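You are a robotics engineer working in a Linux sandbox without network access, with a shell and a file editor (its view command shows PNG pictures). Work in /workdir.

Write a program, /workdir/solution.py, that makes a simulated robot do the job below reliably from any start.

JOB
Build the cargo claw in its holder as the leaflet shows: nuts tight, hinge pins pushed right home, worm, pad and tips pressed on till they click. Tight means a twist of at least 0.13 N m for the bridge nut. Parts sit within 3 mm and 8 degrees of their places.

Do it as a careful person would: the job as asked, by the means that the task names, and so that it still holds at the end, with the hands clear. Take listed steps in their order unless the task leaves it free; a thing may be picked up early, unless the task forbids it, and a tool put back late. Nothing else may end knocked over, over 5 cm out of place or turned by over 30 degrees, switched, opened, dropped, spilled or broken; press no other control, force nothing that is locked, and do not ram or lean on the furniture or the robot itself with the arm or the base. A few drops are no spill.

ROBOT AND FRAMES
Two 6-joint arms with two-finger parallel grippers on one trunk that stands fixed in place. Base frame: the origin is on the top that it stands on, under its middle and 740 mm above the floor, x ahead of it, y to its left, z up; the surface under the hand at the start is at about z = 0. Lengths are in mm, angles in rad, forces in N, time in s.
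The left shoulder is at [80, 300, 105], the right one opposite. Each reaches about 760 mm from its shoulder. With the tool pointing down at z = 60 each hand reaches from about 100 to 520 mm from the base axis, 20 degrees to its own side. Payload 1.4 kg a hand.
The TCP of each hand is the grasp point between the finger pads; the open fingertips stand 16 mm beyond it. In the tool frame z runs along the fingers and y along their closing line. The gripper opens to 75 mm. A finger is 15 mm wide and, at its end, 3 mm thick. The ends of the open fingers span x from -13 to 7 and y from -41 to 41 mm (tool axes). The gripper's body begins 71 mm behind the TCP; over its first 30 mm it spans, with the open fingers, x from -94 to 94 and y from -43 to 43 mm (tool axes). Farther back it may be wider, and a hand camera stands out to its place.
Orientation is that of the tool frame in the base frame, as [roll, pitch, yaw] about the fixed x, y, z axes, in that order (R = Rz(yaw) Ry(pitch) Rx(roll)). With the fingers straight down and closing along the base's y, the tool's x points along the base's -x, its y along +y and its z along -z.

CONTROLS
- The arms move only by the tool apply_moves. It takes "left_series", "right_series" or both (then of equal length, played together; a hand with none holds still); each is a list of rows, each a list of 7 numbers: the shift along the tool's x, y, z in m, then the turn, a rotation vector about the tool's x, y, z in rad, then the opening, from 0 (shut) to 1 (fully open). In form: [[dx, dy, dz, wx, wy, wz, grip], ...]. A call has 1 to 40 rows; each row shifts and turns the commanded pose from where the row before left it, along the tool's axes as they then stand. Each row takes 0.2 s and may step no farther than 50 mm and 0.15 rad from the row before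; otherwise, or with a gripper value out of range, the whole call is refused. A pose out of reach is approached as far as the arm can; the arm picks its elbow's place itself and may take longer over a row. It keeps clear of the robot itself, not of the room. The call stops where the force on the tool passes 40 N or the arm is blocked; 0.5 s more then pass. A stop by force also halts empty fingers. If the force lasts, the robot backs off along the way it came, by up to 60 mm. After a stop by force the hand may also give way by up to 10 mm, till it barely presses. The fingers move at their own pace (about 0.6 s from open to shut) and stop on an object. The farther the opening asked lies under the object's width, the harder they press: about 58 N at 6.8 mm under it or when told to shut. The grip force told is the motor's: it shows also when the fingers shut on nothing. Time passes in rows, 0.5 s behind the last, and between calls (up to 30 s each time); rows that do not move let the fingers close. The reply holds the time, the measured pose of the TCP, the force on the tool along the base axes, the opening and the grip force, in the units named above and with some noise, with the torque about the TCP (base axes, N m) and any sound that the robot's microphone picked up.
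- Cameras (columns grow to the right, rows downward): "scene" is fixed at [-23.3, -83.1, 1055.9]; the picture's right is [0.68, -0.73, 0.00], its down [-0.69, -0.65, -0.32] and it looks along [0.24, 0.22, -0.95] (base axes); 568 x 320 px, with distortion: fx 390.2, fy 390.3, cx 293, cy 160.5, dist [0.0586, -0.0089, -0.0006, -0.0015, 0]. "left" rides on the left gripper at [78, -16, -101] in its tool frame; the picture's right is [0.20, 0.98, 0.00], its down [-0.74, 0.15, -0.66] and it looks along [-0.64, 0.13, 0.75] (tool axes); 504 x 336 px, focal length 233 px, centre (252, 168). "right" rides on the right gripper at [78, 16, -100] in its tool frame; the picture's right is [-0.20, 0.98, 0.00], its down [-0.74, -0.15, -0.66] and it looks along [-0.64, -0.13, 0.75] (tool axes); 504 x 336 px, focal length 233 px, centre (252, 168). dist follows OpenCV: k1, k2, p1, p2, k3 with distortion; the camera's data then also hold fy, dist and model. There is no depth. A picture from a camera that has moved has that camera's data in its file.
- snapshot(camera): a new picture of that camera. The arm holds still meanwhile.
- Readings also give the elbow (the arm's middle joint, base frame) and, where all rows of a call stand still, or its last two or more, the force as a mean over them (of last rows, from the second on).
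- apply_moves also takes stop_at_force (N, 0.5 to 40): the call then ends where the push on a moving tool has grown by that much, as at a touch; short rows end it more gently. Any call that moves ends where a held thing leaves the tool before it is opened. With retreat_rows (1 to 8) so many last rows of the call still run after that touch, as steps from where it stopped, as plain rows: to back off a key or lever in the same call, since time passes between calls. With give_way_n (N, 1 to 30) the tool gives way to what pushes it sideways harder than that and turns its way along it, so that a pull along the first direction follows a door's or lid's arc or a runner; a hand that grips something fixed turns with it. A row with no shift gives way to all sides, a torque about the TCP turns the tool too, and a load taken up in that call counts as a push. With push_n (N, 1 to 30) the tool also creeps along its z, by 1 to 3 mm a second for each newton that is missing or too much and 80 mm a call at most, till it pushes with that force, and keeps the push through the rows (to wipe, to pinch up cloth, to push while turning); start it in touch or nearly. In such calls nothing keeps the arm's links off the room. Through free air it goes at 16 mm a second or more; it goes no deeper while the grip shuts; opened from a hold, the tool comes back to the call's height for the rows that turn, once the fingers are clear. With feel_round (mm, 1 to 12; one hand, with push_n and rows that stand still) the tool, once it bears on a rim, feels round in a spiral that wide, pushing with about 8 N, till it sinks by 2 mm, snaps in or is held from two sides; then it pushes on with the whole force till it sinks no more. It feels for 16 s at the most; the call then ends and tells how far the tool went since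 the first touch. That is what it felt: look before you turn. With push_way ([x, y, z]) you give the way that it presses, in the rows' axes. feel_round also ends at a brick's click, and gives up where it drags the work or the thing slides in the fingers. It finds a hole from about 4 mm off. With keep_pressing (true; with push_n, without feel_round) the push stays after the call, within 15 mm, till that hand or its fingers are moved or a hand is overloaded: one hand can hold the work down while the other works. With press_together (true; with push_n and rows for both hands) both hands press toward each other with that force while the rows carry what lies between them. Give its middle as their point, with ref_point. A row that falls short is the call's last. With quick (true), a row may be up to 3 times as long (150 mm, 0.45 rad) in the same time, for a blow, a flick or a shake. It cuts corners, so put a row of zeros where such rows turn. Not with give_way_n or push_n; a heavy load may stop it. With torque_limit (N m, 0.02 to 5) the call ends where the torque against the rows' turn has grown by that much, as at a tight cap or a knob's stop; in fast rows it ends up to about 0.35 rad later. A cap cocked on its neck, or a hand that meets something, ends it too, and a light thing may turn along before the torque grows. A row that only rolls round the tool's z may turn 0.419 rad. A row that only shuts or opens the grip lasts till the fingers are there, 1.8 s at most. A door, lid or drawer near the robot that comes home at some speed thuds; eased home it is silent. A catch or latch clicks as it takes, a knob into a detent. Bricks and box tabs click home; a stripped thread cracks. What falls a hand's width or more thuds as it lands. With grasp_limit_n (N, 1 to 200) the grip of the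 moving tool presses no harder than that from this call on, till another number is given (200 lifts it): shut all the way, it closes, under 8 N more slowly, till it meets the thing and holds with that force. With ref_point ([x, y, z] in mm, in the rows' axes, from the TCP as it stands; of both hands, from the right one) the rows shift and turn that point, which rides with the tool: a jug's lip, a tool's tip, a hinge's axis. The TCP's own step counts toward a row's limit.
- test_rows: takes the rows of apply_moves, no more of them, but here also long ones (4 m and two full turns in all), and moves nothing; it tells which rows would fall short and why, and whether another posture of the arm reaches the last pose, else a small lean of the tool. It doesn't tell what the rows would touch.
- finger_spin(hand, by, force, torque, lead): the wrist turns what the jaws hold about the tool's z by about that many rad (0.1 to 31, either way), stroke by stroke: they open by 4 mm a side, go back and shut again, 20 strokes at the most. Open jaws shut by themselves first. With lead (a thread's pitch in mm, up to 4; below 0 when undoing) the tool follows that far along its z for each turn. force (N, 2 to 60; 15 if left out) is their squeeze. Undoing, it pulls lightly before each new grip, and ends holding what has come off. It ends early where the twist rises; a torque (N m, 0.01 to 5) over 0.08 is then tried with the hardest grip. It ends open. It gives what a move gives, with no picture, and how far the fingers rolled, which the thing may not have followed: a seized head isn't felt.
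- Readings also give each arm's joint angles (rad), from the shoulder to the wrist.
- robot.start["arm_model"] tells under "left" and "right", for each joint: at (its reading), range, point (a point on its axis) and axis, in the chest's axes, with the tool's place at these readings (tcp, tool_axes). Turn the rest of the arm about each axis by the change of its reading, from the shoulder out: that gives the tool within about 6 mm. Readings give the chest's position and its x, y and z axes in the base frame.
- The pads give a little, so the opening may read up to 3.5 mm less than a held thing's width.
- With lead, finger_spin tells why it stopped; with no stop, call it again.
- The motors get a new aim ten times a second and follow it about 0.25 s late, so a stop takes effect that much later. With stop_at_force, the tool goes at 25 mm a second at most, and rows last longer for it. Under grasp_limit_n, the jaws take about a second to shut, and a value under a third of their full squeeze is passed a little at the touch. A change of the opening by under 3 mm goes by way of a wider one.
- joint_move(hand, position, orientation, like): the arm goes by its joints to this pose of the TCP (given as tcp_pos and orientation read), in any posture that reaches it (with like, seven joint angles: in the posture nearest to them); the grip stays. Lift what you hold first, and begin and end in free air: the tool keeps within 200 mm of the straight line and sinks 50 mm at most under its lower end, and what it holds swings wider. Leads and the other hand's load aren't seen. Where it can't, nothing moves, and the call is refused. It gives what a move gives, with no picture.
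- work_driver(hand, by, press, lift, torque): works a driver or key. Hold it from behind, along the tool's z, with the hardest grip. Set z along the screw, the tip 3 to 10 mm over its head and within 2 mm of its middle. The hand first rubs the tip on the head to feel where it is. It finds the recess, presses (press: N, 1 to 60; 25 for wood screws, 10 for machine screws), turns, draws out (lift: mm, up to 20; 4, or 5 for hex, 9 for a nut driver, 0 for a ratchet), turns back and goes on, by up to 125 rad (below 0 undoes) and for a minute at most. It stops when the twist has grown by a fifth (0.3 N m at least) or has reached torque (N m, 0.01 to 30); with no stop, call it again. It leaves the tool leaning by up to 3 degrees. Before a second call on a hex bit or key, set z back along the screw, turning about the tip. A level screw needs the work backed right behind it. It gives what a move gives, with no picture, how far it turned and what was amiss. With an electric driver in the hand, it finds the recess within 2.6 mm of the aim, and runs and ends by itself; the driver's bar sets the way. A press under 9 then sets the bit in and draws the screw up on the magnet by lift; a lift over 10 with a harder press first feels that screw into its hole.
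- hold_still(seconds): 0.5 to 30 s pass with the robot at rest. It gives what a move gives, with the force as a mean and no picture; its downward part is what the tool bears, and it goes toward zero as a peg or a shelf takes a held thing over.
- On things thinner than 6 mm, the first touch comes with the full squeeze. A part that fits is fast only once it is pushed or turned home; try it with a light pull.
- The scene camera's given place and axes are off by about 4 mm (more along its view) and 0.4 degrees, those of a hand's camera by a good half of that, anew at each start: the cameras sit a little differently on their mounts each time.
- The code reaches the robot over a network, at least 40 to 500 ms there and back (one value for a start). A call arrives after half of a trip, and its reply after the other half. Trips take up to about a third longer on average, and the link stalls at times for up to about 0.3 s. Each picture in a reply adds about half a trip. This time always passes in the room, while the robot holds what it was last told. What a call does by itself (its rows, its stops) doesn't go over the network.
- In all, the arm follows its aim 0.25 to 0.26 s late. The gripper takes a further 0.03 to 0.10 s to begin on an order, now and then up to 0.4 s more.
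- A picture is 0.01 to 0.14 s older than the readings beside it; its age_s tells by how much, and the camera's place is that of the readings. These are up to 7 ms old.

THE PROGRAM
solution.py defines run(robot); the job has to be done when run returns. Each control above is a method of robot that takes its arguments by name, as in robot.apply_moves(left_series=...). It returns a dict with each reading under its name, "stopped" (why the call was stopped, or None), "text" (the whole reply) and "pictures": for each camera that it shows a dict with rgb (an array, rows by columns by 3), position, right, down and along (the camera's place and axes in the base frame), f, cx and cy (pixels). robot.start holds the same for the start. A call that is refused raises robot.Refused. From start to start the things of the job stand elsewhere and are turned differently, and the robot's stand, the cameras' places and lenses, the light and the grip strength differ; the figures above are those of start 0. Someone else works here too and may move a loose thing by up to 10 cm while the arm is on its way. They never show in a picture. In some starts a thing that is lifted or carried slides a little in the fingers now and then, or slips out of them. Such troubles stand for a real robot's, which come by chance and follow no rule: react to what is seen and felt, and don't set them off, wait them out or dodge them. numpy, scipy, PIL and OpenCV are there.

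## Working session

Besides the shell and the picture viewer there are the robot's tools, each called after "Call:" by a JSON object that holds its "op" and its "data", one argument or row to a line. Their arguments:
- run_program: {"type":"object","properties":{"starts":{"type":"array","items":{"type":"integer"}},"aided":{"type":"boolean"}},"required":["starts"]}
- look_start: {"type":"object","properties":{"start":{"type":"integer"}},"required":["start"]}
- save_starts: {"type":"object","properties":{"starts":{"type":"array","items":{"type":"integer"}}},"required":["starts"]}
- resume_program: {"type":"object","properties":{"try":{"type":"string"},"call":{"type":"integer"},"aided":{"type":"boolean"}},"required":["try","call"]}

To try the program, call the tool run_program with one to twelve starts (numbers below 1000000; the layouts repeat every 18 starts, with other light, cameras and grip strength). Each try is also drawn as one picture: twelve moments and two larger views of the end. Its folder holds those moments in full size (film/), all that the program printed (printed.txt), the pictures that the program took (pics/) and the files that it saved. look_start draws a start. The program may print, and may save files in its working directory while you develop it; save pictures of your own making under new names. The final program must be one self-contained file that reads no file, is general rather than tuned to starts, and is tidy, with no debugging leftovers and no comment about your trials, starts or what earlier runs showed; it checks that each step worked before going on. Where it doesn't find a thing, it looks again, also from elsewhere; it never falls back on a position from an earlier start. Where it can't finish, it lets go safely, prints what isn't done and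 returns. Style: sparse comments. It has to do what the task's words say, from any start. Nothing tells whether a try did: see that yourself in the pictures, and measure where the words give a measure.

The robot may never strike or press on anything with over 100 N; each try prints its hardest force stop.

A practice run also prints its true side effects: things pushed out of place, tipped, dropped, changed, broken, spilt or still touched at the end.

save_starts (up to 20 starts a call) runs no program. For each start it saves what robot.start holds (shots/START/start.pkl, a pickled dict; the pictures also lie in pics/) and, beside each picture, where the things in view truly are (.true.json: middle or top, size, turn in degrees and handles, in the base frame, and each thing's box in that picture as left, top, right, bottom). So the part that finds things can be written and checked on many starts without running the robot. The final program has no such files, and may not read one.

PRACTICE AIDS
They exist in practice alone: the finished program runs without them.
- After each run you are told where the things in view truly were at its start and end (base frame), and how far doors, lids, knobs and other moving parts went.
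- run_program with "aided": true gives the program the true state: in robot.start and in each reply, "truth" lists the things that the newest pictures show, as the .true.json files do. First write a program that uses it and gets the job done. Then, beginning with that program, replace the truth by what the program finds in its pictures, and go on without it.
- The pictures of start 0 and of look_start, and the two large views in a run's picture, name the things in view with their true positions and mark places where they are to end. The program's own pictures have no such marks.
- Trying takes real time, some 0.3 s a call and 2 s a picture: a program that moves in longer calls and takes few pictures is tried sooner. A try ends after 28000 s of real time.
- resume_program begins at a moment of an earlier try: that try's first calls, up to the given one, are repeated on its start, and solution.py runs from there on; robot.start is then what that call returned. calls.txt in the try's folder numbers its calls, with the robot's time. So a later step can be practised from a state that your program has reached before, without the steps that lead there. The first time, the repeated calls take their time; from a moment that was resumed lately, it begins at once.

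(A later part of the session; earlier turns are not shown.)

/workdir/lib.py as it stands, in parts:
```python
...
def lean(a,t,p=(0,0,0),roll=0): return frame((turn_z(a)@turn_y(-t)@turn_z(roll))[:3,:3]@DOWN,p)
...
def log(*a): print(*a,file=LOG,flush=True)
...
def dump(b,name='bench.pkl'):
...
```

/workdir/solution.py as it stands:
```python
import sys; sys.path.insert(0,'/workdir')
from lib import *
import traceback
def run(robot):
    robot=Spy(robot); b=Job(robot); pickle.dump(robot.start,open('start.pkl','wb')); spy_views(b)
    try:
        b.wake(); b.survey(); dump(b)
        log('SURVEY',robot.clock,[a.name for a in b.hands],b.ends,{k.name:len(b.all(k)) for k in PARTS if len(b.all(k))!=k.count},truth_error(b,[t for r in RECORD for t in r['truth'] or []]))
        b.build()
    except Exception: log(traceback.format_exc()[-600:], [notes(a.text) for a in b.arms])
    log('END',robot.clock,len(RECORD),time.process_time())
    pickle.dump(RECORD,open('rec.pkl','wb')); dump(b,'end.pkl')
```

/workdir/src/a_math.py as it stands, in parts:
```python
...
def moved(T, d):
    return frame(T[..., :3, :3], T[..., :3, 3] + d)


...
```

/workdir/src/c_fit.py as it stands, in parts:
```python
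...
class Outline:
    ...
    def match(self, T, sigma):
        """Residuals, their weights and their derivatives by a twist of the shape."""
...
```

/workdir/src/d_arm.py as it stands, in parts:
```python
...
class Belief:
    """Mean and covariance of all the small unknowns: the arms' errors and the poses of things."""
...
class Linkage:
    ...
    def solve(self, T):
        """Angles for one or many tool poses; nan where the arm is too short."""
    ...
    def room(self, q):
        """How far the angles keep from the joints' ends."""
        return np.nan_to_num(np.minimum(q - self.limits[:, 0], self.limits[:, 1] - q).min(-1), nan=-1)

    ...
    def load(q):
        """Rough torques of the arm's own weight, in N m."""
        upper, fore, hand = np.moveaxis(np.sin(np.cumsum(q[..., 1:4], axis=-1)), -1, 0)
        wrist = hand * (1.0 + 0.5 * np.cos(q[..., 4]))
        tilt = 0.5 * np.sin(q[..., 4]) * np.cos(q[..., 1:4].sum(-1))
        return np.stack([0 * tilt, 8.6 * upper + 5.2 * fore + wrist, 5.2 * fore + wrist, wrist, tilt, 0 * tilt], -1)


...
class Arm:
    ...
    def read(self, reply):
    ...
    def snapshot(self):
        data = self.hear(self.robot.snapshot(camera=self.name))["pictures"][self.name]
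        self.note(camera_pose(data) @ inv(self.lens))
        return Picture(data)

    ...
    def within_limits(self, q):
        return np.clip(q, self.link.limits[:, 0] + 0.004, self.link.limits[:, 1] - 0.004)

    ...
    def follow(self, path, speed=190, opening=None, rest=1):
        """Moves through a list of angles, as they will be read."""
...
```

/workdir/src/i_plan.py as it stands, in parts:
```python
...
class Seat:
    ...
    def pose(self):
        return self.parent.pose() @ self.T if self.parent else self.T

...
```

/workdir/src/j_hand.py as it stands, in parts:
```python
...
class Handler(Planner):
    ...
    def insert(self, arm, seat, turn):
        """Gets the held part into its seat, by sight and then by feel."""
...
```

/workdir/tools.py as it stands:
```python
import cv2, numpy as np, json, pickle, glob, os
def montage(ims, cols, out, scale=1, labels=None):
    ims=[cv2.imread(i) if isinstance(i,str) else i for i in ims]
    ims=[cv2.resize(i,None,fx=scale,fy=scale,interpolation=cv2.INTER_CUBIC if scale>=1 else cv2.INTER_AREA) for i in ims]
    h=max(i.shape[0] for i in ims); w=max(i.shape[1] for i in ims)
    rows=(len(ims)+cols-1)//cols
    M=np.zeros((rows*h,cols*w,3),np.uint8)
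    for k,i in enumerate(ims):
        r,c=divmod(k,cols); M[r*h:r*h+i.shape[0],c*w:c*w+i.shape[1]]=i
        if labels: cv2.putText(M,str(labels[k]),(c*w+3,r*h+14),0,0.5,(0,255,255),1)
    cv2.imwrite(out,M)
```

```bash
cd /workdir && grep -B4 -A1 "meet the robot" runs/015_start0/log.txt | cut -c1-190; sed -n '/^MOVE 4019/,$p' runs/015_start0/log.txt | grep -v -E "nudge|^search|    #|travel|  align \(" | sed -n '/^MOVE 4019/,/^CHECK/p;/^MOVE 4292/,$p' | sed -E "s/np.float64//g; s/array//g; s/([0-9]\.[0-9])[0-9]+/\1/g; s/[][(),']/ /g; s/ +/ /g; s/-0\. /0 /g" | cut -c1-120 | head -70
```

```text
  travel left [5.0, 20.0]
  travel right [5.0]
    #234 bridge:0.77/1.9 
      nudge 1.5 [ -5.4  48.1   0.  -11.4   0.  -16.8] [ -9.7  59.5   3.5 -22.6  -5.3 -21.7]
    NOTE right ["right hand out of reach, approached as far as the arm can: row 4 (row 4: the arm would meet the robot's body; short by 5.0 mm and 0.0 rad)"]
SETBACK the hand did not get through
--
MOVE 4169 pin left 7.0 [138. 205.   6.] -> [125.   5.   6.] lean 5 [-14.    0.    3.8] [ 0.    0.   17.65]
  travel left [2.5, 20.0, 5.0]
    #476 pin:0.71/3.3 
      nudge 3.1 [  5.4   0.    0.  -13.8 -16.   63.8] [  2.2  -0.2   0.3  -9.3 -17.2  54.8]
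    NOTE left ["left hand out of reach, approached as far as the arm can: row 1 (row 1: the arm would meet the robot's body; short by 5.0 mm and 0.017 rad)"]
SETBACK the hand did not get through
--
  travel left [5.0]
    #477 pin:0.71/2.9 
      nudge 1.5 [  0.  -27.9   0.    0.    0.    0. ] [ -9.1 -58.9  -1.1   2.9  -7.6 -12. ]
      nudge 1.5 [ 9.8 39.6  0.  -6.9 11.2 26.1] [10.1 47.5  3.3 -8.5 13.1 25.6]
    NOTE left ["left hand out of reach, approached as far as the arm can: row 1 (row 1: the arm would meet the robot's body; short by 5.0 mm and 0.017 rad)"]
SETBACK the hand did not get through
--
  travel left [5.0]
    #478 pin:0.78/2.2 
      nudge 1.1 [  7.5 -17.2   0.    0.    6.    0. ] [ 11.7 -43.1  -1.4   1.5   9.8  -5.3]
      nudge 1.4 [-8.1 25.   0.   0.  -6.1  0. ] [-15.1  26.    0.3   0.9  -9.   -0.2]
    NOTE left ["left hand out of reach, approached as far as the arm can: row 2 (row 2: the arm would meet the robot's body; short by 4.0 mm and 0.0 rad)"]
SETBACK the hand did not get through
MOVE 4019 pin left 3.4 187. -75. 6. -> 368. 150. 64. lean 0 -21. 0. 3.8 0. 0. 17.2 
 closed -2.4 0.2 0.6 -0.6 1.1 0.4 11.0 57.9 0.2 0.1 0.7 
 carry 1.6 -0.5 0.6 0.8 1.5 0.0 0.2 5. 10. 10. 10. 10. 10. 10. 5. 5. 1. 0. 0. 16.8 
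 aligned 0 29.3 0.5 0.5 2.2 blind -2.2 -2.6 1.1 -0.2 
 went 25.9 1.8 1.8 -1.8 3.2 -2.1 0.2 
 shove 3.5 22.2 1.5 1.4 -2.5 -0.5 -1.5 -1. 1
 NOTE left the left tool went since the first touch: -2.1 1.6 -2.3 
 felt 22.6 1.6 1.6 -16.4 0.7 -0.3 -1.6 1
 in? 25.1 1.6 1.6 -17.3 
 rim 23.6 1.6 1.6 -14.0 blind 14.1
 aligned 1 24.6 0.0 0.0 -0.1 blind 0.1 0.8 0.3 0.4 
 went 19.7 -0.4 -0.4 -1.6 2.8 -2. 0.4 
 shove 3.5 4.6 -0.8 -0.8 -1.0 1.4 -3. -0.2 1
 drive 5.0 -0.2 -0.2 -1.2 4.4 -2.6 1.4 
 shove 5 4.8 -0.5 -0.5 -0.9 6.8 -4.9 5.5 1
 shove 10 5.8 -1.0 -1.0 -1.3 9.1 -8.1 4.2 1
 shove 15 5.1 -1.1 -1.1 -1.1 10.4 -9.5 8.9 1
 slid 0.0 -0.0 2.1 -0.6 -8.3 -0.6 0.5 0.5 0.5 
 home 2.6 0.4 0.4 3.5 
 released pin True 1.0 0.6 -0.0 -0.9 -0.1 -0.2 { centre : 367.0 156.0 62.0 yaw : 44.0 foot_top_z : 55.0 70.0 } 
CHECKPOINT 2313 4169.3 cpu 168
MOVE 4292 pin left 2.0 185. -70. 6. -> 303. 169. 64. lean 5 -18. 0. 3.8 0. 0. 17.6 
 closed 0.0 -0.2 -0.3 -0.5 -0.6 0.4 11.0 57.7 1.1 -1.4 0.7 
 carry 0.8 -0.1 0.0 1.7 1.1 0.0 -0.9 5. 10. 10. 10. 10. 10. 10. 10. 20. 20. 0. 0. 17.8 
 slid -0.2 3.3 0.2 0.9 -2.1 9.2 0.1 0.5 0.5 
 aligned 0 25.3 -0.0 0.0 0.2 blind -0.2 -0.3 -0.7 0.5 
 went 23.4 -1.3 1.3 -1.5 2.1 0.4 -0.3 
 shove 3.5 24.3 -1.6 1.7 -2.2 3.1 3.2 0.4 1
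 NOTE left the left tool went since the first touch: -0.5 -2.6 -1.2 
 felt 21.7 1.1 -1.1 -6.5 0. 1.1 0.8 1
 in? 24.8 -1.9 1.9 -8.5 
 rim 22.5 -3.2 3.2 -4.4 blind 4.4
 aligned 1 25.0 0.1 -0.1 -0.2 blind 0.2 0.3 0.9 -0.1 
 went 22.6 -1.0 1.0 -2.2 2.6 0.7 0.4 
 shove 3.5 22.4 -1.7 1.7 -2.9 2.8 2.2 0.9 1
 rim 22.3 -1.7 1.7 -3.0 blind 3.0
 aligned 2 26.3 0.1 -0.1 -0.1 blind 0.1 -0.6 -1. 0.4 
 went 22.1 -1.7 1.7 -2.3 2. 0.7 0. 
 shove 3.5 22.8 -2.2 2.2 -2.8 3.7 2.9 0.3 1
 NOTE left the left tool went since the first touch: -1.3 -1.4 -4.7 
 felt 19.9 0.0 -0.0 -11.6 0.3 1.9 -1. 1
 in? 22.9 -0.0 0.0 -12.4 
 rim 22.8 0.0 -0.0 -11.8 blind 11.8
 aligned 3 24.8 0.2 -0.2 -1.2 blind 1.2 0.1 -0.6 0.1 
 went 21.5 -1.7 1.7 -3.7 2.2 0.1 0.9 
 shove 3.5 21.9 -2.2 2.2 -4.5 3.7 2.8 -0.1 1
 NOTE left the left tool went since the first touch: -0.6 -1.9 0.6 
 felt 19.7 0.4 -0.4 -7.2 0.8 1.6 -0.3 1
 in? 22.1 0.0 -0.0 -8.2 
 rim 22.3 -0.2 0.2 -7.4 blind 7.3
 aligned 4 25.1 0.0 -0.0 1.0 blind -1.0 -0.1 0. 0.5 
 went 20.8 -2.3 2.4 -1.7 1. -0.1 0.4 
 shove 3.5 21.7 -2.0 2.1 -2.1 4.4 2.1 0.9 1
 NOTE left the left tool went since the first touch: -0.9 -1.7 -3.4 
 felt 19.0 -0.0 0.0 -9.7 1. 1.6 0.5 1
 in? 22.2 0.0 -0.0 -12.0 
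 rim 22.4 0.0 -0.0 -11.6 blind 11.6
 aligned 5 25.9 -0.6 0.6 -0.1 blind 0.1 -0.2 -0.4 -0.7 
 went 21.5 -2.9 2.9 -3.0 2.5 1.1 -0.8 
 shove 3.5 21.0 -3.4 3.5 -3.4 2.5 3.4 1. 1
 NOTE left the left tool went since the first touch: -0.7 -1.5 -7.3 
 felt 19.0 -0.7 0.7 -15.4 0.3 0.6 -0.9 1
 in? 22.0 -1.0 1.0 -15.9 
 rim 22.1 -1.0 1.0 -15.9 blind 15.9
 aligned 6 25.3 0.6 -0.6 0.1 blind -0.1 -0.1 0.4 -0.4 
 went 21.3 -1.6 1.6 -2.3 1.9 0.6 0.3 
 shove 3.5 22.1 -2.1 2.2 -3.0 3.3 3.3 0.3 1
 NOTE left the left tool went since the first touch: -0.4 -2.0 -5.4 
 felt 19.6 0.5 -0.5 -11.8 1.1 1.7 -0.4 1
 in? 22.8 0.4 -0.4 -13.1 
```

```bash
cd /workdir && cat > an1.py <<'E'
import re,glob,numpy as np
np.set_printoptions(precision=1,suppress=True,linewidth=170)
rows=[]
for f in sorted(glob.glob('runs/015_start*/log.txt')):
    prev=None
    for l in open(f):
        m=re.match(r'\s+nudge ([\d.]+) \[(.*?)\] \[(.*?)\]',l)
        if m:
            c,r=np.array(m[2].split(),float),np.array(m[3].split(),float)
            rows.append((float(m[1]),c,r,prev)); prev=(c,r)
        elif not l.startswith('    #') and not l.startswith('  align ('): prev=None
print(len(rows))
C=np.array([r[1] for r in rows]);R=np.array([r[2] for r in rows])
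for j in range(6):
    z=C[:,j]==0
    print('j',j+1,'used %.2f'%(1-z.mean()),'idle move pct',np.percentile(R[z,j],[2,10,50,90,98]))
    for lo,hi in ((-40,-8),(-8,-3),(-3,-0.01),(0.01,3),(3,8),(8,40)):
        m=(C[:,j]>lo)&(C[:,j]<hi)
        if m.sum()>4: print('    ',lo,hi,m.sum(),'err pct',np.percentile((R-C)[m,j],[5,25,50,75,95]),'stuck %.2f'%(abs(R[m,j])<0.7).mean())
E
python an1.py; sed -n '/^MOVE 935/,$p' runs/015_start0/log.txt | sed -n '14,50p' | cut -c1-130
```

```text
2021
j 1 used 0.34 idle move pct [-2.7 -1.4  0.1  2.3  5.2]
     -40 -8 70 err pct [-6.1 -0.2  2.4  4.1  6.4] stuck 0.00
     -8 -3 106 err pct [-4.7 -1.4  0.2  2.2  4.2] stuck 0.05
     -3 -0.01 174 err pct [-4.3 -2.  -0.5  0.8  1.7] stuck 0.24
     0.01 3 122 err pct [-2.2 -1.1  0.1  1.4  4. ] stuck 0.30
     3 8 105 err pct [-4.8 -2.3 -0.9  0.4  3.1] stuck 0.07
     8 40 85 err pct [-26.2  -7.7  -1.9   0.    4. ] stuck 0.11
j 2 used 0.26 idle move pct [-4.5 -1.6  0.1  1.9  3.8]
     -40 -8 49 err pct [-18.1  -4.    0.1   5.9   9.2] stuck 0.08
     -8 -3 171 err pct [-9.3 -2.6  2.   4.1  6. ] stuck 0.11
     3 8 158 err pct [-6.5 -3.5 -0.3  2.4  8.3] stuck 0.09
     8 40 105 err pct [-19.9 -15.1  -2.2   2.4   9.4] stuck 0.16
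j 3 used 0.03 idle move pct [-8.  -3.3  0.1  3.1  8.7]
     -8 -3 10 err pct [-18.3 -12.    2.4   4.8   7.5] stuck 0.10
     3 8 11 err pct [-5.  -4.2  0.7  2.5  7.3] stuck 0.27
     8 40 21 err pct [-13.5  -9.   -5.8  -2.2   5.3] stuck 0.19
j 4 used 0.41 idle move pct [-4.3 -2.   0.   2.6  4.9]
     -40 -8 164 err pct [-7.1 -2.8  1.3  5.4 16.9] stuck 0.05
     -8 -3 237 err pct [-7.8 -2.7  0.4  2.9  6.2] stuck 0.06
     -3 -0.01 58 err pct [-9.6 -3.7 -0.6  1.9  3.6] stuck 0.16
     0.01 3 60 err pct [-3.6 -1.7  1.   3.3  7.9] stuck 0.13
     3 8 186 err pct [-6.5 -2.7  0.   4.2 10.4] stuck 0.09
     8 40 88 err pct [-15.6  -8.3  -2.9   1.9   7.8] stuck 0.11
j 5 used 0.38 idle move pct [-3.  -1.8  0.   1.9  3.1]
     -40 -8 147 err pct [-3.3 -1.   0.2  2.4  7.5] stuck 0.02
     -8 -3 125 err pct [-5.8 -2.2 -0.2  1.7  3.8] stuck 0.06
     -3 -0.01 120 err pct [-5.8 -2.4 -0.4  1.1  2. ] stuck 0.17
     0.01 3 94 err pct [-2.4 -0.4  0.4  2.2  4.9] stuck 0.22
     3 8 138 err pct [-4.2 -2.3 -0.1  1.9  5.1] stuck 0.07
     8 40 114 err pct [-17.7 -10.8  -2.8   0.5   4.1] stuck 0.12
j 6 used 0.38 idle move pct [-3.6 -2.   0.   2.   5. ]
     -40 -8 205 err pct [-6.  -2.   0.5  3.3  9.3] stuck 0.00
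     -8 -3 112 err pct [-6.6 -2.5 -0.8  2.1  3.9] stuck 0.04
     -3 -0.01 56 err pct [-3.8 -1.7 -0.5  0.5  1.8] stuck 0.30
     0.01 3 60 err pct [-2.4 -0.9 -0.2  1.   2.7] stuck 0.30
     3 8 123 err pct [-3.7 -1.2  1.   3.8  7.1] stuck 0.03
     8 40 185 err pct [-6.9 -2.4 -0.5  2.2  6.4] stuck 0.01
  align (np.float64(15.718873333849498), array([ 0.26,  0.22, -0.02])) [ 0.69 -0.17 -0.11]
      nudge 1.5 [-1.4  6.5  0.   0.   0.   0. ] [-1.7  5.4 -5.5  2.3  2.3  0.4]
      nudge 1.3 [ 0.   4.9  0.   0.   0.  -6.9] [ 0.7  6.3  0.7 -0.2  0.3 -9.2]
      nudge 1.0 [-6.6  0.   0.   0.  -8.8  0. ] [-10.   -0.4  -1.9   1.9 -12.1  -1.4]
      nudge 2.1 [3.5 0.  0.  0.  0.  0. ] [ 5.5 -1.2  2.6 -1.3  0.1  2.5]
    #186 bush:0.61/0.7 holder:0.71/1.9 worm:0.81/5.5! servo:0.62/7.3! [-0.44  0.04 10.78]
  align (np.float64(14.155193645509936), array([-0.4 , -0.32,  0.02])) [ 0.18 -0.12 -0.06]
      nudge 1.0 [ 0.   0.   0.   0.  -2.7  0. ] [-0.3  3.3 -5.4  2.6 -1.6  0.2]
    #187 bush:0.60/0.6 holder:0.71/1.8 worm:0.85/5.7! servo:0.63/7.4! [-0.5   0.05 10.84]
  align (np.float64(14.472098483532868), array([-0.09,  0.03,  0.  ])) [ 0.18 -0.16 -0.05]
  aligned 0 14.472098483532868 [-0.09  0.03  0.  ] blind 0.03 [-0.5 -0.4  0.7]
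  went (np.float64(13.587887463776068), array([ 1.6 , -1.13, -0.08])) [ 0.1 -0.7  5.5]
  shove 3.5 (np.float64(13.24270063441318), array([ 0.8 , -1.35, -0.03])) [-0.3 -1.5  6.4] 1
    NOTE left ['the left tool went since the first touch: [0.2, 0.9, -0.1]']
  felt (np.float64(13.099170041599479), array([ 0.93, -1.2 , -0.04])) [ 0.6 -0.7  4.5] 1
    #188 bush:0.60/0.8 holder:0.72/3.6 worm:0.82/5.2! servo:0.62/6.1! [-0.64  0.08 10.98]
  in? (np.float64(12.335608393936566), array([ 0.41,  0.79, -0.03]))
    #189 bush:0.59/0.5 holder:0.72/1.6 worm:0.83/5.3! servo:0.62/6.2! [-0.72  0.07 11.03]
  rim (np.float64(10.73819102117317), array([ 0.28,  0.26, -0.02])) blind -0.37
    #190 bush:0.61/0.9 holder:0.71/1.9 worm:0.84/6.4! servo:0.62/5.9! [-1.54  0.15 12.24]
  align (np.float64(14.876656312491908), array([-1.33,  1.43,  0.06])) [ 1.38 -1.12 -0.06]
      nudge 4.1 [-20.2   8.4   0.   -7.6 -30.4 -20. ] [-18.9   7.3  -7.1  -4.5 -28.6 -19.6]
      nudge 3.7 [ -5.9   7.8   0.    0.    0.  -13.2] [-6.6  4.3  0.5 -0.5 -0.6 -9.7]
    #191 bush:0.65/0.8 holder:0.71/2.4 worm:0.83/5.7! servo:0.55/5.6! [-1.6   0.12 12.25]
  align (np.float64(14.773614731761144), array([-0.5 , -0.67,  0.03])) [ 0.16  0.2  -0.44]
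      nudge 1.8 [ 0.   4.1  0.   0.  -4.2  0. ] [ 0.1  4.8 -6.2  4.3 -3.9 -0.2]
    #192 bush:0.65/1.1 holder:0.71/1.4 worm:0.82/5.9! servo:0.63/5.7! [-1.63  0.11 12.27]
  align (np.float64(14.992925639687977), array([-0.16, -0.1 ,  0.01])) [-0.07  0.63 -0.38]
  aligned 1 14.992925639687977 [-0.16 -0.1   0.01] blind 0.17 [ 0.1 -0.6  0.6]
  went (np.float64(12.922374535305513), array([ 1.2 , -0.2 , -0.06])) [ 1.4 -1.1  6. ]
  shove 3.5 (np.float64(11.319055386745445), array([-1.26,  0.91,  0.06])) [-0.5  0.   4. ] 1
    #193 bush:0.62/0.6 holder:0.70/1.9 worm:0.81/5.0! servo:0.57/5.9! [-1.57  0.13 12.12]
  rim (np.float64(10.729109752141712), array([-1.35,  1.27,  0.06])) blind -0.31
    #194 bush:0.66/0.9 holder:0.72/2.7 worm:0.80/5.5! servo:0.53/6.1! [-1.79  0.19 12.49]
  align (np.float64(15.589044849528538), array([-1.54, -1.6 ,  0.1 ])) [0.44 0.61 0.34]
      nudge 4.6 [  0.    8.5   0.    0.  -11.3   0. ] [ -2.8   8.6  -5.5   5.1 -12.9  -2.1]
      nudge 1.4 [10.6  0.   0.   0.  14.3 17.1] [10.5 -1.2  0.7 -0.6 15.  18.8]
```

```bash
cd /workdir && cat > an1.py <<'E'
import re,glob,numpy as np
np.set_printoptions(precision=1,suppress=True,linewidth=170)
for f in sorted(glob.glob('runs/015_start*/log.txt')):
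    rows=[];prev='';arm=None
    for l in open(f):
        if l.startswith('MOVE'): arm=l.split()[3]
        if l.startswith('TIGHTEN'): arm=l.split()[2]
        m=re.match(r'\s+nudge ([\d.]+) \[(.*?)\] \[(.*?)\]',l)
        if m: rows.append((arm,'nudge' in prev,np.array(m[2].split(),float),np.array(m[3].split(),float),prev.startswith('  align (')))
        prev=l
    for a in ('left','right'):
        for nm,sel in (('after pic',lambda r:r[4]),('after nudge',lambda r:r[1])):
            S=[r for r in rows if r[0]==a and sel(r)]
            if len(S)<10: continue
            C=np.array([r[2] for r in S]);R=np.array([r[3] for r in S]); R=np.where(C==0,R,np.nan)
            med=np.nanmedian(R,0)
            print(f[9:16],a,nm,len(S),'median',med,'mad-sd',1.48*np.nanmedian(abs(R-med),0))
E
python an1.py; ls runs/008*; python - <<'E'
import pickle
s=pickle.load(open('/workdir/runs/015_start0/start.pkl','rb'))
print({k:v for k,v in s.items() if k not in('pictures','truth','text')})
print({k:v for k,v in s['pictures']['left'].items() if k!='rgb'})
E
```

```text
start0/ left after pic 199 median [ 0.1 -0.2  0.9  0.3 -0.4 -0.6] mad-sd [1.6 1.6 2.4 1.9 1.8 1.3]
start0/ left after nudge 604 median [0.1 0.1 0.  0.  0.  0. ] mad-sd [1.4 0.9 1.2 1.  1.  1.2]
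start0/ right after pic 20 median [ 0.6 -7.2 12.1 -6.  -0.1  0.6] mad-sd [0.9 2.8 4.2 1.  1.5 1.3]
start0/ right after nudge 71 median [-0.2 -0.2  0.1 -0.6  0.3  0. ] mad-sd [1.  1.3 3.4 1.2 1.  1.3]
start13 left after pic 47 median [ 0.5 -0.1 -1.6  0.5  1.2 -0.3] mad-sd [1.3 1.3 2.8 1.3 2.5 1. ]
start13 left after nudge 167 median [ 0.   0.1  0.  -0.1  0.1  0. ] mad-sd [1.3 1.  1.6 1.5 1.2 1.3]
start13 right after pic 24 median [ 1.5 -4.5  5.2 -0.2  0.7  2.3] mad-sd [0.7 1.9 3.1 2.9 0.9 0.8]
start13 right after nudge 61 median [ 0.2 -0.2 -0.1  0.8 -0.1  0.2] mad-sd [0.9 1.2 1.8 1.  1.  0.9]
start5/ left after pic 74 median [-0.6  0.5  0.4 -0.2 -0.2 -0.2] mad-sd [1.  1.  1.7 1.6 1.1 2. ]
start5/ left after nudge 219 median [ 0.   0.1  0.1 -0.2  0.   0.4] mad-sd [0.9 0.9 1.6 1.5 1.2 1.3]
start5/ right after pic 42 median [ 1.   1.2 -1.9  0.8  1.6  1. ] mad-sd [1.6 1.1 2.1 1.7 1.9 1. ]
start5/ right after nudge 132 median [ 0.2  0.3 -0.5  0.6  0.  -0.1] mad-sd [1.  1.3 2.7 1.7 1.3 1. ]
start7/ right after pic 14 median [-0.4  0.2 -0.7  1.9 -0.3  0.9] mad-sd [0.8 0.7 1.3 1.3 0.3 1.1]
start7/ right after nudge 42 median [ 0.  -0.1  0.1 -0.5  0.  -0.6] mad-sd [1.3 0.6 1.3 1.9 1.  1. ]
runs/008_start12:
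calls.txt
film
film.png
log.txt
pics
pics.pkl
printed.txt
solution.py

runs/008_start9:
calls.txt
film
film.png
log.txt
pics
pics.pkl
printed.txt
solution.py
{'stopped': None, 'clock': 0.0, 'left_tcp_pos': [397.6, 294.0, 106.5], 'left_orientation': [-3.129, -0.007, -3.136], 'left_contact_force': [0.1, -0.6, 0.3], 'left_moment': [0.02, 0.02, -0.01], 'left_grip_width': 75.0, 'left_finger_force': 0.1, 'left_joint angles': [0.01, 0.433, 0.0, 1.372, 1.344, 1.559, 0.016], 'left_elbow': [190.9, 298.9, 345.0], 'right_tcp_pos': [397.7, -294.5, 125.1], 'right_orientation': [3.129, -0.011, 3.134], 'right_contact_force': [0.4, -0.6, -0.5], 'right_moment': [0.02, -0.01, 0.01], 'right_grip_width': 75.0, 'right_finger_force': 0.0, 'right_joint angles': [0.009, 0.442, 0.0, 1.285, 1.424, 1.559, 0.016], 'right_elbow': [192.9, -299.0, 343.9], 'chest position': [0.3, -0.0, 105.0], 'chest axes': [[1.0, 0.0, 0.0], [0.0, 1.0, 0.0], [0.0, 0.0, 1.0]], 'arm_model': {'left': {'at': [0.00977, 0.43267, 0.0, 1.37096, 1.3446, 1.55858, 0.01536], 'range': [[-2.58309, 3.01942], [-1.53589, 2.05949], [0.0, 0.0], [0.03491, 3.05433], [-1.53589, 1.53589], [0.03491, 3.10669], [-2.05949, 2.05949]], 'point': [[60.0, 300.0, -40.9], [80.0, 299.8, 0.0], [80.0, 299.8, 0.0], [190.7, 298.7, 239.7], [442.9, 296.3, 241.6], [481.9, 295.9, 167.3], [442.2, 295.9, 132.3]], 'axis': [[0.0, 0.0, -1.0], [0.0097, 1.0, 0.0], [0.0, 0.0, 0.0], [0.0097, 1.0, 0.0], [0.0097, 1.0, 0.0], [0.9999, -0.0097, -0.0066], [0.0068, 0.0122, 0.9999]], 'slides': [False, False, False, False, False, False, False], 'tcp': [397.3, 294.0, 1.6], 'tool_axes': [[-1.0, -0.0056, 0.0068], [-0.0057, 0.9999, -0.0121], [-0.0068, -0.0122, -0.9999]]}, 'right': {'at': [0.0082, 0.44157, 0.0, 1.28474, 1.42489, 1.55823, 0.01571], 'range': [[-2.58309, 3.01942], [-1.53589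, 2.05949], [0.0, 0.0], [0.03491, 3.05433], [-1.53589, 1.53589], [0.03491, 3.10669], [-2.05949, 2.05949]], 'point': [[60.0, -300.0, -40.9], [80.0, -299.8, 0.0], [80.0, -299.8, 0.0], [192.8, -298.9, 238.7], [444.2, -296.8, 260.0], [482.9, -296.5, 185.6], [443.1, -296.4, 150.7]], 'axis': [[0.0, 0.0, 1.0], [-0.0082, 1.0, 0.0], [0.0, 0.0, 0.0], [-0.0082, 1.0, 0.0], [-0.0082, 1.0, 0.0], [-0.9999, -0.0082, 0.0096], [-0.0097, 0.0125, -0.9999]], 'slides': [False, False, False, False, False, False, False], 'tcp': [397.8, -294.5, 20.2], 'tool_axes': [[-0.9999, 0.0076, 0.0098], [0.0077, 0.9999, 0.0124], [-0.0097, 0.0125, -0.9999]]}}}
{'position': array([319.8, 279.1, 207.5]), 'right': array([-0.2085,  0.978 , -0.0111]), 'down': array([0.7415, 0.1655, 0.6503]), 'along': array([ 0.6378,  0.1274, -0.7596]), 'f': 233.2, 'cx': 252.0, 'cy': 168.0, 'age_s': 0.025}
```

```bash
cd /workdir && cat runs/008_start9/solution.py | head -60; head -c 1500 runs/008_start9/log.txt; ls runs/015_start0/pics | head -5; cat runs/015_start0/pics/$(ls runs/015_start0/pics | grep json | sed -n 5p); python - <<'E'
import pickle
d=pickle.load(open('/workdir/runs/007_start0/left.pkl','rb')) if __import__('os').path.exists('/workdir/runs/007_start0/left.pkl') else None
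print(type(d), d and d[0].keys())
E
ls runs | tr '\n' ' '
```

```text
import sys; sys.path.insert(0,'/workdir')
from lib import *
def run(robot):
    s=which(robot); hy=pickle.load(open('/workdir/holders.pkl','rb'))[s][1]; B=Belief(); rng=np.random.default_rng(s); pics=[]
    L,R=Arm(robot,'left',B),Arm(robot,'right',B); hold=Thing(B,'holder',HOLDER,shift(325,hy,0),spread([15,15,0.01],[0.01,0.01,2]))
    def go(A,T,**k):
        q=A.joints_for(T)
        if A.link.room(q)<0.02: log('unreachable',T[:3,3],q); return False
        return A.follow([q],**k)
    def look(A,tag):
        v=View(A,[hold]); pics.append(dict(tag=tag,h=A.name,pic=dict(rgb=v.pic.rgb,f=v.pic.f,cx=252,cy=168),q=A.q.copy(),C=A.camera()[0],other=(R if A is L else L).tool(),ow=(R if A is L else L).width,w=A.width)); return v
    for A in (L,R):
        A.follow(A.line(lean(0,20,A.tool()[:3,3]+[0,0,80]))); go(A,lean(0,20,[280,A.link.base[1],230]))
        for w in (75,35,12): A.wait(1,w); log(look(A,'jaw').measure_jaws().score)
        az=np.degrees(np.arctan2(hy-A.link.base[1],270))
        for roll,t,d,z in ((0,15,90,180),(70,5,70,160),(-70,5,70,160),(0,25,30,170)):
            T=lean(az,t,[325,hy,z],roll); T=moved(T,unit(T[:3,0]*[1,1,0])*d)
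            if go(A,T,rest=2): g,f=look(A,'holder').measure(hold); log(g,f.score,f.surprise,f.change)
        go(A,lean(0,20,[280,A.link.base[1],230]))
    A=R; P0=np.array([235,-320,0.])
    for k in range(10):
        T=lean(rng.uniform(-30,30),rng.uniform(0,25),P0+[rng.uniform(0,120),rng.uniform(-80,80),rng.uniform(90,120)],0)@turn_z(0)
        T=lean(rng.uniform(-70,70),rng.uniform(0,20),T[:3,3])
        if not go(A,moved(T,[0,0,25])): continue
        A.follow(A.line(T),speed=60); log('goal',k,(A.lag*1000).round().tolist())
        for it in range(6):
            E=A.tool(); e=np.r_[T[:3,3]-E[:3,3],np.degrees(rotvec(T[:3,:3]@E[:3,:3].T))]; q=A.q.copy(); 
            al=np.outer(UP,UP); n=A.nudge(T,(0,0,0),((np.eye(3)-al)/0.4+al/2,1.5)); log('  ',e,'%.1f'%n,((A.aim-q)*1000).round(),((A.q-q)*1000).round())
            if n<1: break
        for it in range(2):
            time.sleep(0.5); A.wait(1); log('   rest',T[:3,3]-A.tool()[:3,3])
    T=lean(0,0,P0+[0,0,40]); go(A,moved(T,[0,0,40]),opening=0); A.follow(A.line(moved(T,[0,0,-20])),speed=40); A.settle(moved(T,[0,0,-20]))
    def show(tag): log(tag,A.tool()[:3,3],'e',((A.aim-A.q)*1000).round(),'F',A.force,A.moment,notes(A.text))
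    show('start'); a0=A.aim.copy(); q0=A.q.copy()
    for d in (20,40,60,80,100,120):
        ok=A.send([a0+[0,d/1000,0,0,0,0]]*3); show('j2+%d'%d)
        if not ok or A.force[2]>25: break
    A.follow(A.line(moved(T,[0,0,-20])),speed=40); A.settle(moved(T,[0,0,-20])); c0=A.link.pose(A.aim); show('again')
    for d in (8,16,24,32,40,50):
        ok=A.send([A.link.solve(moved(c0,[0,0,-d]))]*3); show('z-%d'%d)
        if not ok or A.force[2]>25: break
    for mode in (dict(stop_at_force=6),dict(push_n=15),dict(push_n=8,feel_round=3)):
        A.follow(A.line(moved(T,[0,0,20])),speed=60); A.follow(A.line(moved(T,[0,0,-20])),speed=40); show('before')
        rows=[[0,0,0.004,0,0,0,0]]*10 if 'stop_at_force' in mode else [[0,0,0,0,0,0,0]]*15
        r=robot.apply_moves(right_series=rows,**mode); A.read(r); show(str(mode)+str(r['stopped'])+' t%.1f'%r['clock']); A.aim=A.q.copy()
        A.wait(3); show('zero rows'); A.follow(A.line(moved(T,[0,0,40])),speed=60); show('lifted'); A.follow(A.line(moved(T,[0,0,20])),speed=60); show('down')
        C=A.link.pose(A.q); t=time.time()
        r=robot.joint_move(hand='right',position=C[:3,3].tolist(),orientation=Rotation.from_matrix(C[:3,:3]).as_euler('xyz').tolist()); A.aim=A.q.copy(); A.read(r); show('joint_move t%.1f'%r['clock'])
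    go(A,moved(T,[0,0,100]),opening=12); go(R,lean(0,20,[280,-300,230]))
    go(R,lean(60,40,[240,-130,300])); L.wait(1,12)
    for roll in (0,-45,-90,-115,45,90,115):
        if go(L,lean(-55,25,[290,30,215],roll)) : look(R,'mutual')
    pickle.dump(pics,open('pics.pkl','wb'))
0.7446535929743373
0.7377089314575899
0.751129663828531
True 0.7174772256464247 1.6913092607060831 [ -8.12 -15.91   0.53  -0.04   0.01   0.01]
True 0.6799720469565784 1.0728498069710375 [ 0.04 -1.44  1.24 -0.01  0.   -0.  ]
True 0.68251423593645 1.6144447046084742 [-1.3   2.02 -0.14  0.    0.   -0.  ]
True 0.7228628676918302 2.427358328551522 [-2.38 -0.94  1.22 -0.    0.01 -0.  ]
0.7247477268199939
0.7530822056415928
0.7413591280820144
True 0.7142827178567797 2.624424856964351 [ 1.03 12.63  3.77  0.07  0.01 -0.05]
True 0.7025967977582919 1.7043785342396984 [-0.78  0.72  1.41 -0.    0.   -0.  ]
True 0.7319524677878092 2.255040240335459 [-1.3   0.84  1.22  0.01 -0.   -0.  ]
True 0.7456506929548135 2.3687954432347893 [-0.4  -1.73  0.84 -0.    0.   -0.  ]
goal 0 [[5.0, 18.0, 23.0, 17.0, 14.0, 16.0], [7.0, 19.0, 14.0, 18.0, 14.0, 16.0]]
   [ 2.02 -0.01  1.48 -0.09 -0.5  -0.19] 5.1 [  0. -24.   0. -25.   0. -19.] [ -1. -15.  -3.  -5.  -0.  -5.]
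   [ 0.19 -0.11 -2.61 -0.14  0.79 -0.37] 1.5 [  0.  30.   0.   0.   0. -18.] [ -3.  19.   3.  -2.  -0. -11.]
   [-0.16  0.03  1.97  0.01 -0.05 -1.02] 1.3 [  0. -26.   0.   0.   0.  21.] [-1. -5. -3.  1.  1.  4.]
   [-0.59  0.01  0.62  0.01  0.23 -0.99] 1.6 [-7.  0.  0.  0.  0. 32.] [-3.  1.  1.  1. -1. 16.]
   [ 0.29  0.07  0.9  -0.14 -0.09 -0.1 ] 0.9 [-4. -1. -1. -1.  1. 16.] [0. 0. 0. 0. 0. 0.]
   rest [0.29 0.07 1.  ]
   rest [0.39 0.17 0.99]
goal 1 [[6.0, 18.0, 23.0, 16.0, 14.0, 16.0], [7.0, 19.0, 14.0, 18.0, 14.0, 16.0]]
   [-0.05 -0.37000_left.json
000_left.png
000_right.json
000_right.png
000_scene.json
{"position": [155.2, 297.9, 331.0], "right": [-0.2793, 0.9512, -0.1319], "down": [0.0946, 0.1639, 0.9819], "along": [0.9555, 0.2618, -0.1358], "f": 233.2, "cx": 252.0, "cy": 168.0, "age_s": 0.04}<class 'NoneType'> None
002_start5 003_start0 004_start0 005_start0 006_start0 007_start12 007_start13 007_start15 007_start2 007_start5 007_start9 008_start12 008_start9 009_start0 009_start1 009_start11 009_start3 009_start4 009_start8 010_start0 010_start1 010_start11 010_start13 010_start3 010_start8 011_start0 011_start1 011_start13 012_start0 012_start13 012_start3 013_start13 014_start0 014_start1 014_start13 014_start5 015_start0 015_start13 015_start5 015_start7 
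```

```bash
cd /workdir && cp -r src bak/src_1900 && cat > solution.py <<'E'
import sys; sys.path.insert(0,'/workdir')
from lib import *
def run(robot):
    s=int(os.getcwd().split('start')[-1]); rng=np.random.default_rng(s); B=Belief(); A=[Arm(robot,n,B) for n in ('left','right')]; D=[]
    def keep(tag,r,n=0):
        d={k:v for k,v in r.items() if k not in ('pictures','truth')}; d['cams']={c:{k:v for k,v in p.items() if k!='rgb'} for c,p in r.get('pictures',{}).items()}
        D.append((tag,n,[a.aim.copy() for a in A],d))
    def both(aims,tag):
        r=robot.apply_moves(**{a.name+'_series':a.rows(x,12) for a,x in zip(A,aims)})
        for a,x in zip(A,aims): a.aim=x[-1]; a.read(r)
        keep(tag,r,len(aims[0]))
    keep('start',robot.start)
    for a in A:
        a.follow([a.within_limits(a.link.solve(moved(a.link.pose(a.q),80*UP)))])
    for p in range(2):
        for a in A:
            r=[170,250,330,410][(s+2*p+(a is A[0]))%4]; h=-45 if a is A[0] and r>300 else 0; t={170:0,250:15,330:25,410:35}[r]
            q=a.link.solve(lean(h,t,a.link.base+[r*np.cos(rad(h)),r*np.sin(rad(h)),165])); q[5]=rng.uniform(-1,1); q[4]=rng.uniform(-.3,.3)
            log(a.name,q,a.link.room(q)); a.follow([q])
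        q0=[a.q.copy() for a in A]
        for k in range(3): both([[a.aim] for a in A],'rest')
        if p==0:
            for k in range(3):
                for a in A: keep('snap',robot.snapshot(camera=a.name))
        u=np.array([1,3,3,2,2,2])/1000
        for k in list(range(-4,13))+list(range(11,-13,-1)): both([[q+u*k]*2 for q in q0],'stair')
        for k in range(12):
            n=1+k%3; sg=rng.choice([-1,1],6); d=sg*(np.array([4,20,16,14,12,14])/1000+rng.uniform(0,0.012,6))
            both([[a.q+d]*n for a in A],'jump'); both([[a.aim] for a in A],'after')
    pickle.dump((robot.start['arm_model'],D),open('d.pkl','wb'))
E
```

```text
(no output)
```

Call:
{"op": "run_program", "data": {
  "starts": [0,5,13,4,9,8]
}}

```text
start 0: the program ran to its end; ended at 180 s after 148 calls; force stops 0; side effects: none; picture: runs/016_start0/film.png
truly, at the start (base frame, mm): claw servo middle [158.0, 52.0, 22.0], turned -138.0 degrees; bronze bush middle [269.0, 33.0, 5.0], turned -163.0 degrees; bearing bridge middle [124.0, -173.0, 9.0], turned 23.0 degrees; toothed finger middle [389.0, 438.0, 61.0], turned -13.0 degrees; hinge pin middle [220.0, 476.0, 6.0], turned -69.0 degrees; toothed finger middle [376.0, 381.0, 61.0], turned -13.0 degrees; toothed finger middle [362.0, 325.0, 61.0], turned -13.0 degrees; hinge pin middle [229.0, 324.0, 6.0], turned -104.0 degrees; toothed finger middle [349.0, 268.0, 61.0], turned -13.0 degrees; hinge pin middle [140.0, 211.0, 6.0], turned -85.0 degrees; worm gear middle [206.0, -102.0, 16.0], turned 67.0 degrees; bridge nut middle [265.0, -74.0, 7.0], turned 100.0 degrees; bridge nut middle [323.0, -150.0, 7.0], turned -178.0 degrees; palm pad middle [247.0, -314.0, 8.0], turned -115.0 degrees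; rubber tip middle [284.0, -24.0, 10.0], turned 68.0 degrees; rubber tip middle [324.0, -55.0, 10.0], turned 103.0 degrees
truly, at the end (base frame, mm): claw servo middle [158.0, 52.0, 22.0], turned -138.0 degrees; bronze bush middle [269.0, 33.0, 5.0], turned -163.0 degrees; bearing bridge middle [124.0, -173.0, 9.0], turned 23.0 degrees; toothed finger middle [389.0, 438.0, 61.0], turned -13.0 degrees; toothed finger middle [376.0, 381.0, 61.0], turned -13.0 degrees; toothed finger middle [362.0, 325.0, 61.0], turned -13.0 degrees; hinge pin middle [229.0, 324.0, 6.0], turned -104.0 degrees; toothed finger middle [349.0, 268.0, 61.0], turned -13.0 degrees; hinge pin middle [140.0, 211.0, 6.0], turned -85.0 degrees; worm gear middle [206.0, -102.0, 16.0], turned 67.0 degrees; bridge nut middle [265.0, -74.0, 7.0], turned 100.0 degrees; bridge nut middle [323.0, -150.0, 7.0], turned -178.0 degrees; palm pad middle [247.0, -314.0, 8.0], turned -115.0 degrees; rubber tip middle [284.0, -24.0, 10.0], turned 68.0 degrees; rubber tip middle [324.0, -55.0, 10.0], turned 103.0 degrees; rubber tip middle [407.0, -156.0, 10.0], turned -36.0 degrees

start 5: the program ran to its end; ended at 166 s after 148 calls; force stops 0; side effects: none; picture: runs/016_start5/film.png
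truly, at the start (base frame, mm): claw servo middle [321.0, -145.0, 22.0], turned -53.0 degrees; bronze bush middle [241.0, -288.0, 5.0], turned -114.0 degrees; bearing bridge middle [143.0, -86.0, 9.0], turned 89.0 degrees; toothed finger middle [372.0, 369.0, 61.0], turned 3.0 degrees; hinge pin middle [171.0, 250.0, 6.0], turned -76.0 degrees; toothed finger middle [374.0, 311.0, 61.0], turned 3.0 degrees; hinge pin middle [267.0, 279.0, 6.0], turned -82.0 degrees; toothed finger middle [377.0, 253.0, 61.0], turned 3.0 degrees; hinge pin middle [163.0, 81.0, 6.0], turned -86.0 degrees; toothed finger middle [380.0, 195.0, 61.0], turned 3.0 degrees; hinge pin middle [255.0, 92.0, 6.0], turned -54.0 degrees; bridge nut middle [473.0, -216.0, 7.0], turned -2.0 degrees; bridge nut middle [337.0, -286.0, 7.0], turned 4.0 degrees; palm pad middle [328.0, -450.0, 8.0], turned 91.0 degrees; rubber tip middle [408.0, -141.0, 10.0], turned 85.0 degrees; rubber tip middle [304.0, -216.0, 10.0], turned 156.0 degrees
truly, at the end (base frame, mm): claw servo middle [321.0, -145.0, 22.0], turned -53.0 degrees; bronze bush middle [241.0, -288.0, 5.0], turned -114.0 degrees; bearing bridge middle [143.0, -86.0, 9.0], turned 89.0 degrees; toothed finger middle [372.0, 369.0, 61.0], turned 3.0 degrees; hinge pin middle [171.0, 250.0, 6.0], turned -76.0 degrees; toothed finger middle [374.0, 311.0, 61.0], turned 3.0 degrees; hinge pin middle [267.0, 279.0, 6.0], turned -82.0 degrees; toothed finger middle [377.0, 253.0, 61.0], turned 3.0 degrees; hinge pin middle [163.0, 81.0, 6.0], turned -86.0 degrees; toothed finger middle [380.0, 195.0, 61.0], turned 3.0 degrees; hinge pin middle [255.0, 92.0, 6.0], turned -54.0 degrees; worm gear middle [262.0, -360.0, 16.0], turned 102.0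 degrees; bridge nut middle [473.0, -216.0, 7.0], turned -2.0 degrees; bridge nut middle [337.0, -286.0, 7.0], turned 4.0 degrees; rubber tip middle [408.0, -141.0, 10.0], turned 85.0 degrees; rubber tip middle [304.0, -216.0, 10.0], turned 156.0 degrees

start 13: the program ran to its end; ended at 166 s after 148 calls; force stops 0; side effects: none; picture: runs/016_start13/film.png
truly, at the start (base frame, mm): claw servo middle [201.0, 70.0, 22.0], turned -67.0 degrees; bronze bush middle [232.0, -80.0, 5.0], turned 39.0 degrees; bearing bridge middle [578.0, -188.0, 9.0], turned -73.0 degrees; toothed finger middle [393.0, 413.0, 61.0], turned -17.0 degrees; hinge pin middle [238.0, 329.0, 6.0], turned -69.0 degrees; toothed finger middle [376.0, 358.0, 61.0], turned -17.0 degrees; hinge pin middle [342.0, 165.0, 6.0], turned -89.0 degrees; toothed finger middle [360.0, 302.0, 61.0], turned -17.0 degrees; hinge pin middle [177.0, 218.0, 6.0], turned -114.0 degrees; toothed finger middle [343.0, 246.0, 61.0], turned -17.0 degrees; hinge pin middle [148.0, 133.0, 6.0], turned -68.0 degrees; worm gear middle [425.0, -110.0, 16.0], turned 105.0 degrees; bridge nut middle [374.0, -226.0, 7.0], turned 172.0 degrees; bridge nut middle [249.0, -264.0, 7.0], turned -144.0 degrees; palm pad middle [327.0, -219.0, 8.0], turned -85.0 degrees; rubber tip middle [489.0, -83.0, 10.0], turned -27.0 degrees
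truly, at the end (base frame, mm): claw servo middle [201.0, 70.0, 22.0], turned -67.0 degrees; bronze bush middle [232.0, -80.0, 5.0], turned 39.0 degrees; bearing bridge middle [578.0, -188.0, 9.0], turned -73.0 degrees; toothed finger middle [393.0, 413.0, 61.0], turned -17.0 degrees; hinge pin middle [238.0, 329.0, 6.0], turned -69.0 degrees; toothed finger middle [376.0, 358.0, 61.0], turned -17.0 degrees; hinge pin middle [342.0, 165.0, 6.0], turned -89.0 degrees; toothed finger middle [360.0, 302.0, 61.0], turned -17.0 degrees; hinge pin middle [177.0, 218.0, 6.0], turned -114.0 degrees; toothed finger middle [343.0, 246.0, 61.0], turned -17.0 degrees; hinge pin middle [148.0, 133.0, 6.0], turned -68.0 degrees; worm gear middle [425.0, -110.0, 16.0], turned 105.0 degrees; bridge nut middle [374.0, -226.0, 7.0], turned 172.0 degrees; bridge nut middle [249.0, -264.0, 7.0], turned -144.0 degrees; palm pad middle [327.0, -219.0, 8.0], turned -85.0 degrees; rubber tip middle [489.0, -83.0, 10.0], turned -27.0 degrees

start 4: the program ran to its end; ended at 145 s after 148 calls; force stops 0; side effects: none; picture: runs/016_start4/film.png
truly, at the start (base frame, mm): claw servo middle [452.0, 68.0, 22.0], turned -7.0 degrees; bronze bush middle [354.0, -100.0, 5.0], turned -111.0 degrees; bearing bridge middle [456.0, 132.0, 9.0], turned -32.0 degrees; toothed finger middle [389.0, 429.0, 61.0], turned 6.0 degrees; hinge pin middle [210.0, 397.0, 6.0], turned -76.0 degrees; toothed finger middle [395.0, 371.0, 61.0], turned 6.0 degrees; toothed finger middle [401.0, 313.0, 61.0], turned 6.0 degrees; hinge pin middle [289.0, 331.0, 6.0], turned -99.0 degrees; toothed finger middle [406.0, 255.0, 61.0], turned 6.0 degrees; hinge pin middle [241.0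, 226.0, 6.0], turned -102.0 degrees; worm gear middle [245.0, -61.0, 16.0], turned -85.0 degrees; bridge nut middle [155.0, 24.0, 7.0], turned 0.0 degrees; bridge nut middle [217.0, -191.0, 7.0], turned -65.0 degrees; palm pad middle [350.0, -253.0, 8.0], turned 86.0 degrees; rubber tip middle [353.0, -50.0, 10.0], turned 57.0 degrees; rubber tip middle [403.0, -100.0, 10.0], turned -40.0 degrees
truly, at the end (base frame, mm): claw servo middle [452.0, 68.0, 22.0], turned -7.0 degrees; bronze bush middle [354.0, -100.0, 5.0], turned -111.0 degrees; bearing bridge middle [456.0, 132.0, 9.0], turned -32.0 degrees; toothed finger middle [389.0, 429.0, 61.0], turned 6.0 degrees; hinge pin middle [210.0, 397.0, 6.0], turned -76.0 degrees; toothed finger middle [395.0, 371.0, 61.0], turned 6.0 degrees; toothed finger middle [401.0, 313.0, 61.0], turned 6.0 degrees; hinge pin middle [289.0, 331.0, 6.0], turned -99.0 degrees; toothed finger middle [406.0, 255.0, 61.0], turned 6.0 degrees; hinge pin middle [241.0, 226.0, 6.0], turned -102.0 degrees; worm gear middle [245.0, -61.0, 16.0], turned -85.0 degrees; bridge nut middle [155.0, 24.0, 7.0], turned 0.0 degrees; bridge nut middle [217.0, -191.0, 7.0], turned -65.0 degrees; palm pad middle [350.0, -253.0, 8.0], turned 86.0 degrees; rubber tip middle [353.0, -50.0, 10.0], turned 57.0 degrees; rubber tip middle [403.0, -100.0, 10.0], turned -40.0 degrees

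start 9: the program ran to its end; ended at 143 s after 148 calls; force stops 0; side effects: none; picture: runs/016_start9/film.png
truly, at the start (base frame, mm): claw servo middle [154.0, 45.0, 22.0], turned -48.0 degrees; bronze bush middle [335.0, -153.0, 5.0], turned 94.0 degrees; bearing bridge middle [333.0, 88.0, 9.0], turned -132.0 degrees; toothed finger middle [434.0, 333.0, 61.0], turned 27.0 degrees; hinge pin middle [272.0, 295.0, 6.0], turned -75.0 degrees; toothed finger middle [459.0, 282.0, 61.0], turned 27.0 degrees; hinge pin middle [133.0, 190.0, 6.0], turned -85.0 degrees; toothed finger middle [485.0, 230.0, 61.0], turned 27.0 degrees; hinge pin middle [180.0, 145.0, 6.0], turned -70.0 degrees; toothed finger middle [511.0, 178.0, 61.0], turned 27.0 degrees; hinge pin middle [320.0, 176.0, 6.0], turned -117.0 degrees; worm gear middle [239.0, -184.0, 16.0], turned 172.0 degrees; bridge nut middle [206.0, -124.0, 7.0], turned 154.0 degrees; bridge nut middle [298.0, -154.0, 7.0], turned -115.0 degrees; palm pad middle [330.0, -423.0, 8.0], turned 93.0 degrees; rubber tip middle [340.0, -293.0, 10.0], turned -23.0 degrees
truly, at the end (base frame, mm): claw servo middle [154.0, 45.0, 22.0], turned -48.0 degrees; bronze bush middle [335.0, -153.0, 5.0], turned 94.0 degrees; bearing bridge middle [333.0, 88.0, 9.0], turned -132.0 degrees; toothed finger middle [434.0, 333.0, 61.0], turned 27.0 degrees; hinge pin middle [272.0, 295.0, 6.0], turned -75.0 degrees; toothed finger middle [459.0, 282.0, 61.0], turned 27.0 degrees; hinge pin middle [133.0, 190.0, 6.0], turned -85.0 degrees; toothed finger middle [485.0, 230.0, 61.0], turned 27.0 degrees; hinge pin middle [180.0, 145.0, 6.0], turned -70.0 degrees; toothed finger middle [511.0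, 178.0, 61.0], turned 27.0 degrees; hinge pin middle [320.0, 176.0, 6.0], turned -117.0 degrees; worm gear middle [239.0, -184.0, 16.0], turned 172.0 degrees; bridge nut middle [206.0, -124.0, 7.0], turned 154.0 degrees; bridge nut middle [298.0, -154.0, 7.0], turned -115.0 degrees; palm pad middle [330.0, -423.0, 8.0], turned 93.0 degrees; rubber tip middle [340.0, -293.0, 10.0], turned -23.0 degrees

start 8: the program ran to its end; ended at 179 s after 148 calls; force stops 0; side effects: none; picture: runs/016_start8/film.png
truly, at the start (base frame, mm): claw servo middle [230.0, -77.0, 22.0], turned -151.0 degrees; bronze bush middle [96.0, -149.0, 5.0], turned 85.0 degrees; bearing bridge middle [48.0, -118.0, 9.0], turned -161.0 degrees; toothed finger middle [370.0, 434.0, 61.0], turned 31.0 degrees; hinge pin middle [180.0, 429.0, 6.0], turned -101.0 degrees; toothed finger middle [399.0, 384.0, 61.0], turned 31.0 degrees; hinge pin middle [145.0, 281.0, 6.0], turned -90.0 degrees; toothed finger middle [429.0, 334.0, 61.0], turned 31.0 degrees; hinge pin middle [163.0, 234.0, 6.0], turned -82.0 degrees; toothed finger middle [459.0, 284.0, 61.0], turned 31.0 degrees; worm gear middle [448.0, 162.0, 16.0], turned -29.0 degrees; bridge nut middle [243.0, -157.0, 7.0], turned -171.0 degrees; bridge nut middle [288.0, -200.0, 7.0], turned -24.0 degrees; palm pad middle [428.0, -262.0, 8.0], turned 163.0 degrees; rubber tip middle [462.0, 12.0, 10.0], turned 19.0 degrees; rubber tip middle [370.0, -225.0, 10.0], turned 69.0 degrees
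truly, at the end (base frame, mm): bronze bush middle [96.0, -149.0, 5.0], turned 85.0 degrees; bearing bridge middle [48.0, -118.0, 9.0], turned -161.0 degrees; toothed finger middle [370.0, 434.0, 61.0], turned 31.0 degrees; hinge pin middle [180.0, 429.0, 6.0], turned -101.0 degrees; toothed finger middle [399.0, 384.0, 61.0], turned 31.0 degrees; hinge pin middle [145.0, 281.0, 6.0], turned -90.0 degrees; toothed finger middle [429.0, 334.0, 61.0], turned 31.0 degrees; hinge pin middle [163.0, 234.0, 6.0], turned -82.0 degrees; toothed finger middle [459.0, 284.0, 61.0], turned 31.0 degrees; hinge pin middle [162.0, 191.0, 6.0], turned -68.0 degrees; worm gear middle [448.0, 162.0, 16.0], turned -29.0 degrees; palm pad middle [428.0, -262.0, 8.0], turned 163.0 degrees; rubber tip middle [462.0, 12.0, 10.0], turned 19.0 degrees; rubber tip middle [426.0, 8.0, 10.0], turned -142.0 degrees; rubber tip middle [370.0, -225.0, 10.0], turned 69.0 degrees; rubber tip middle [482.0, -130.0, 10.0], turned 50.0 degrees
```

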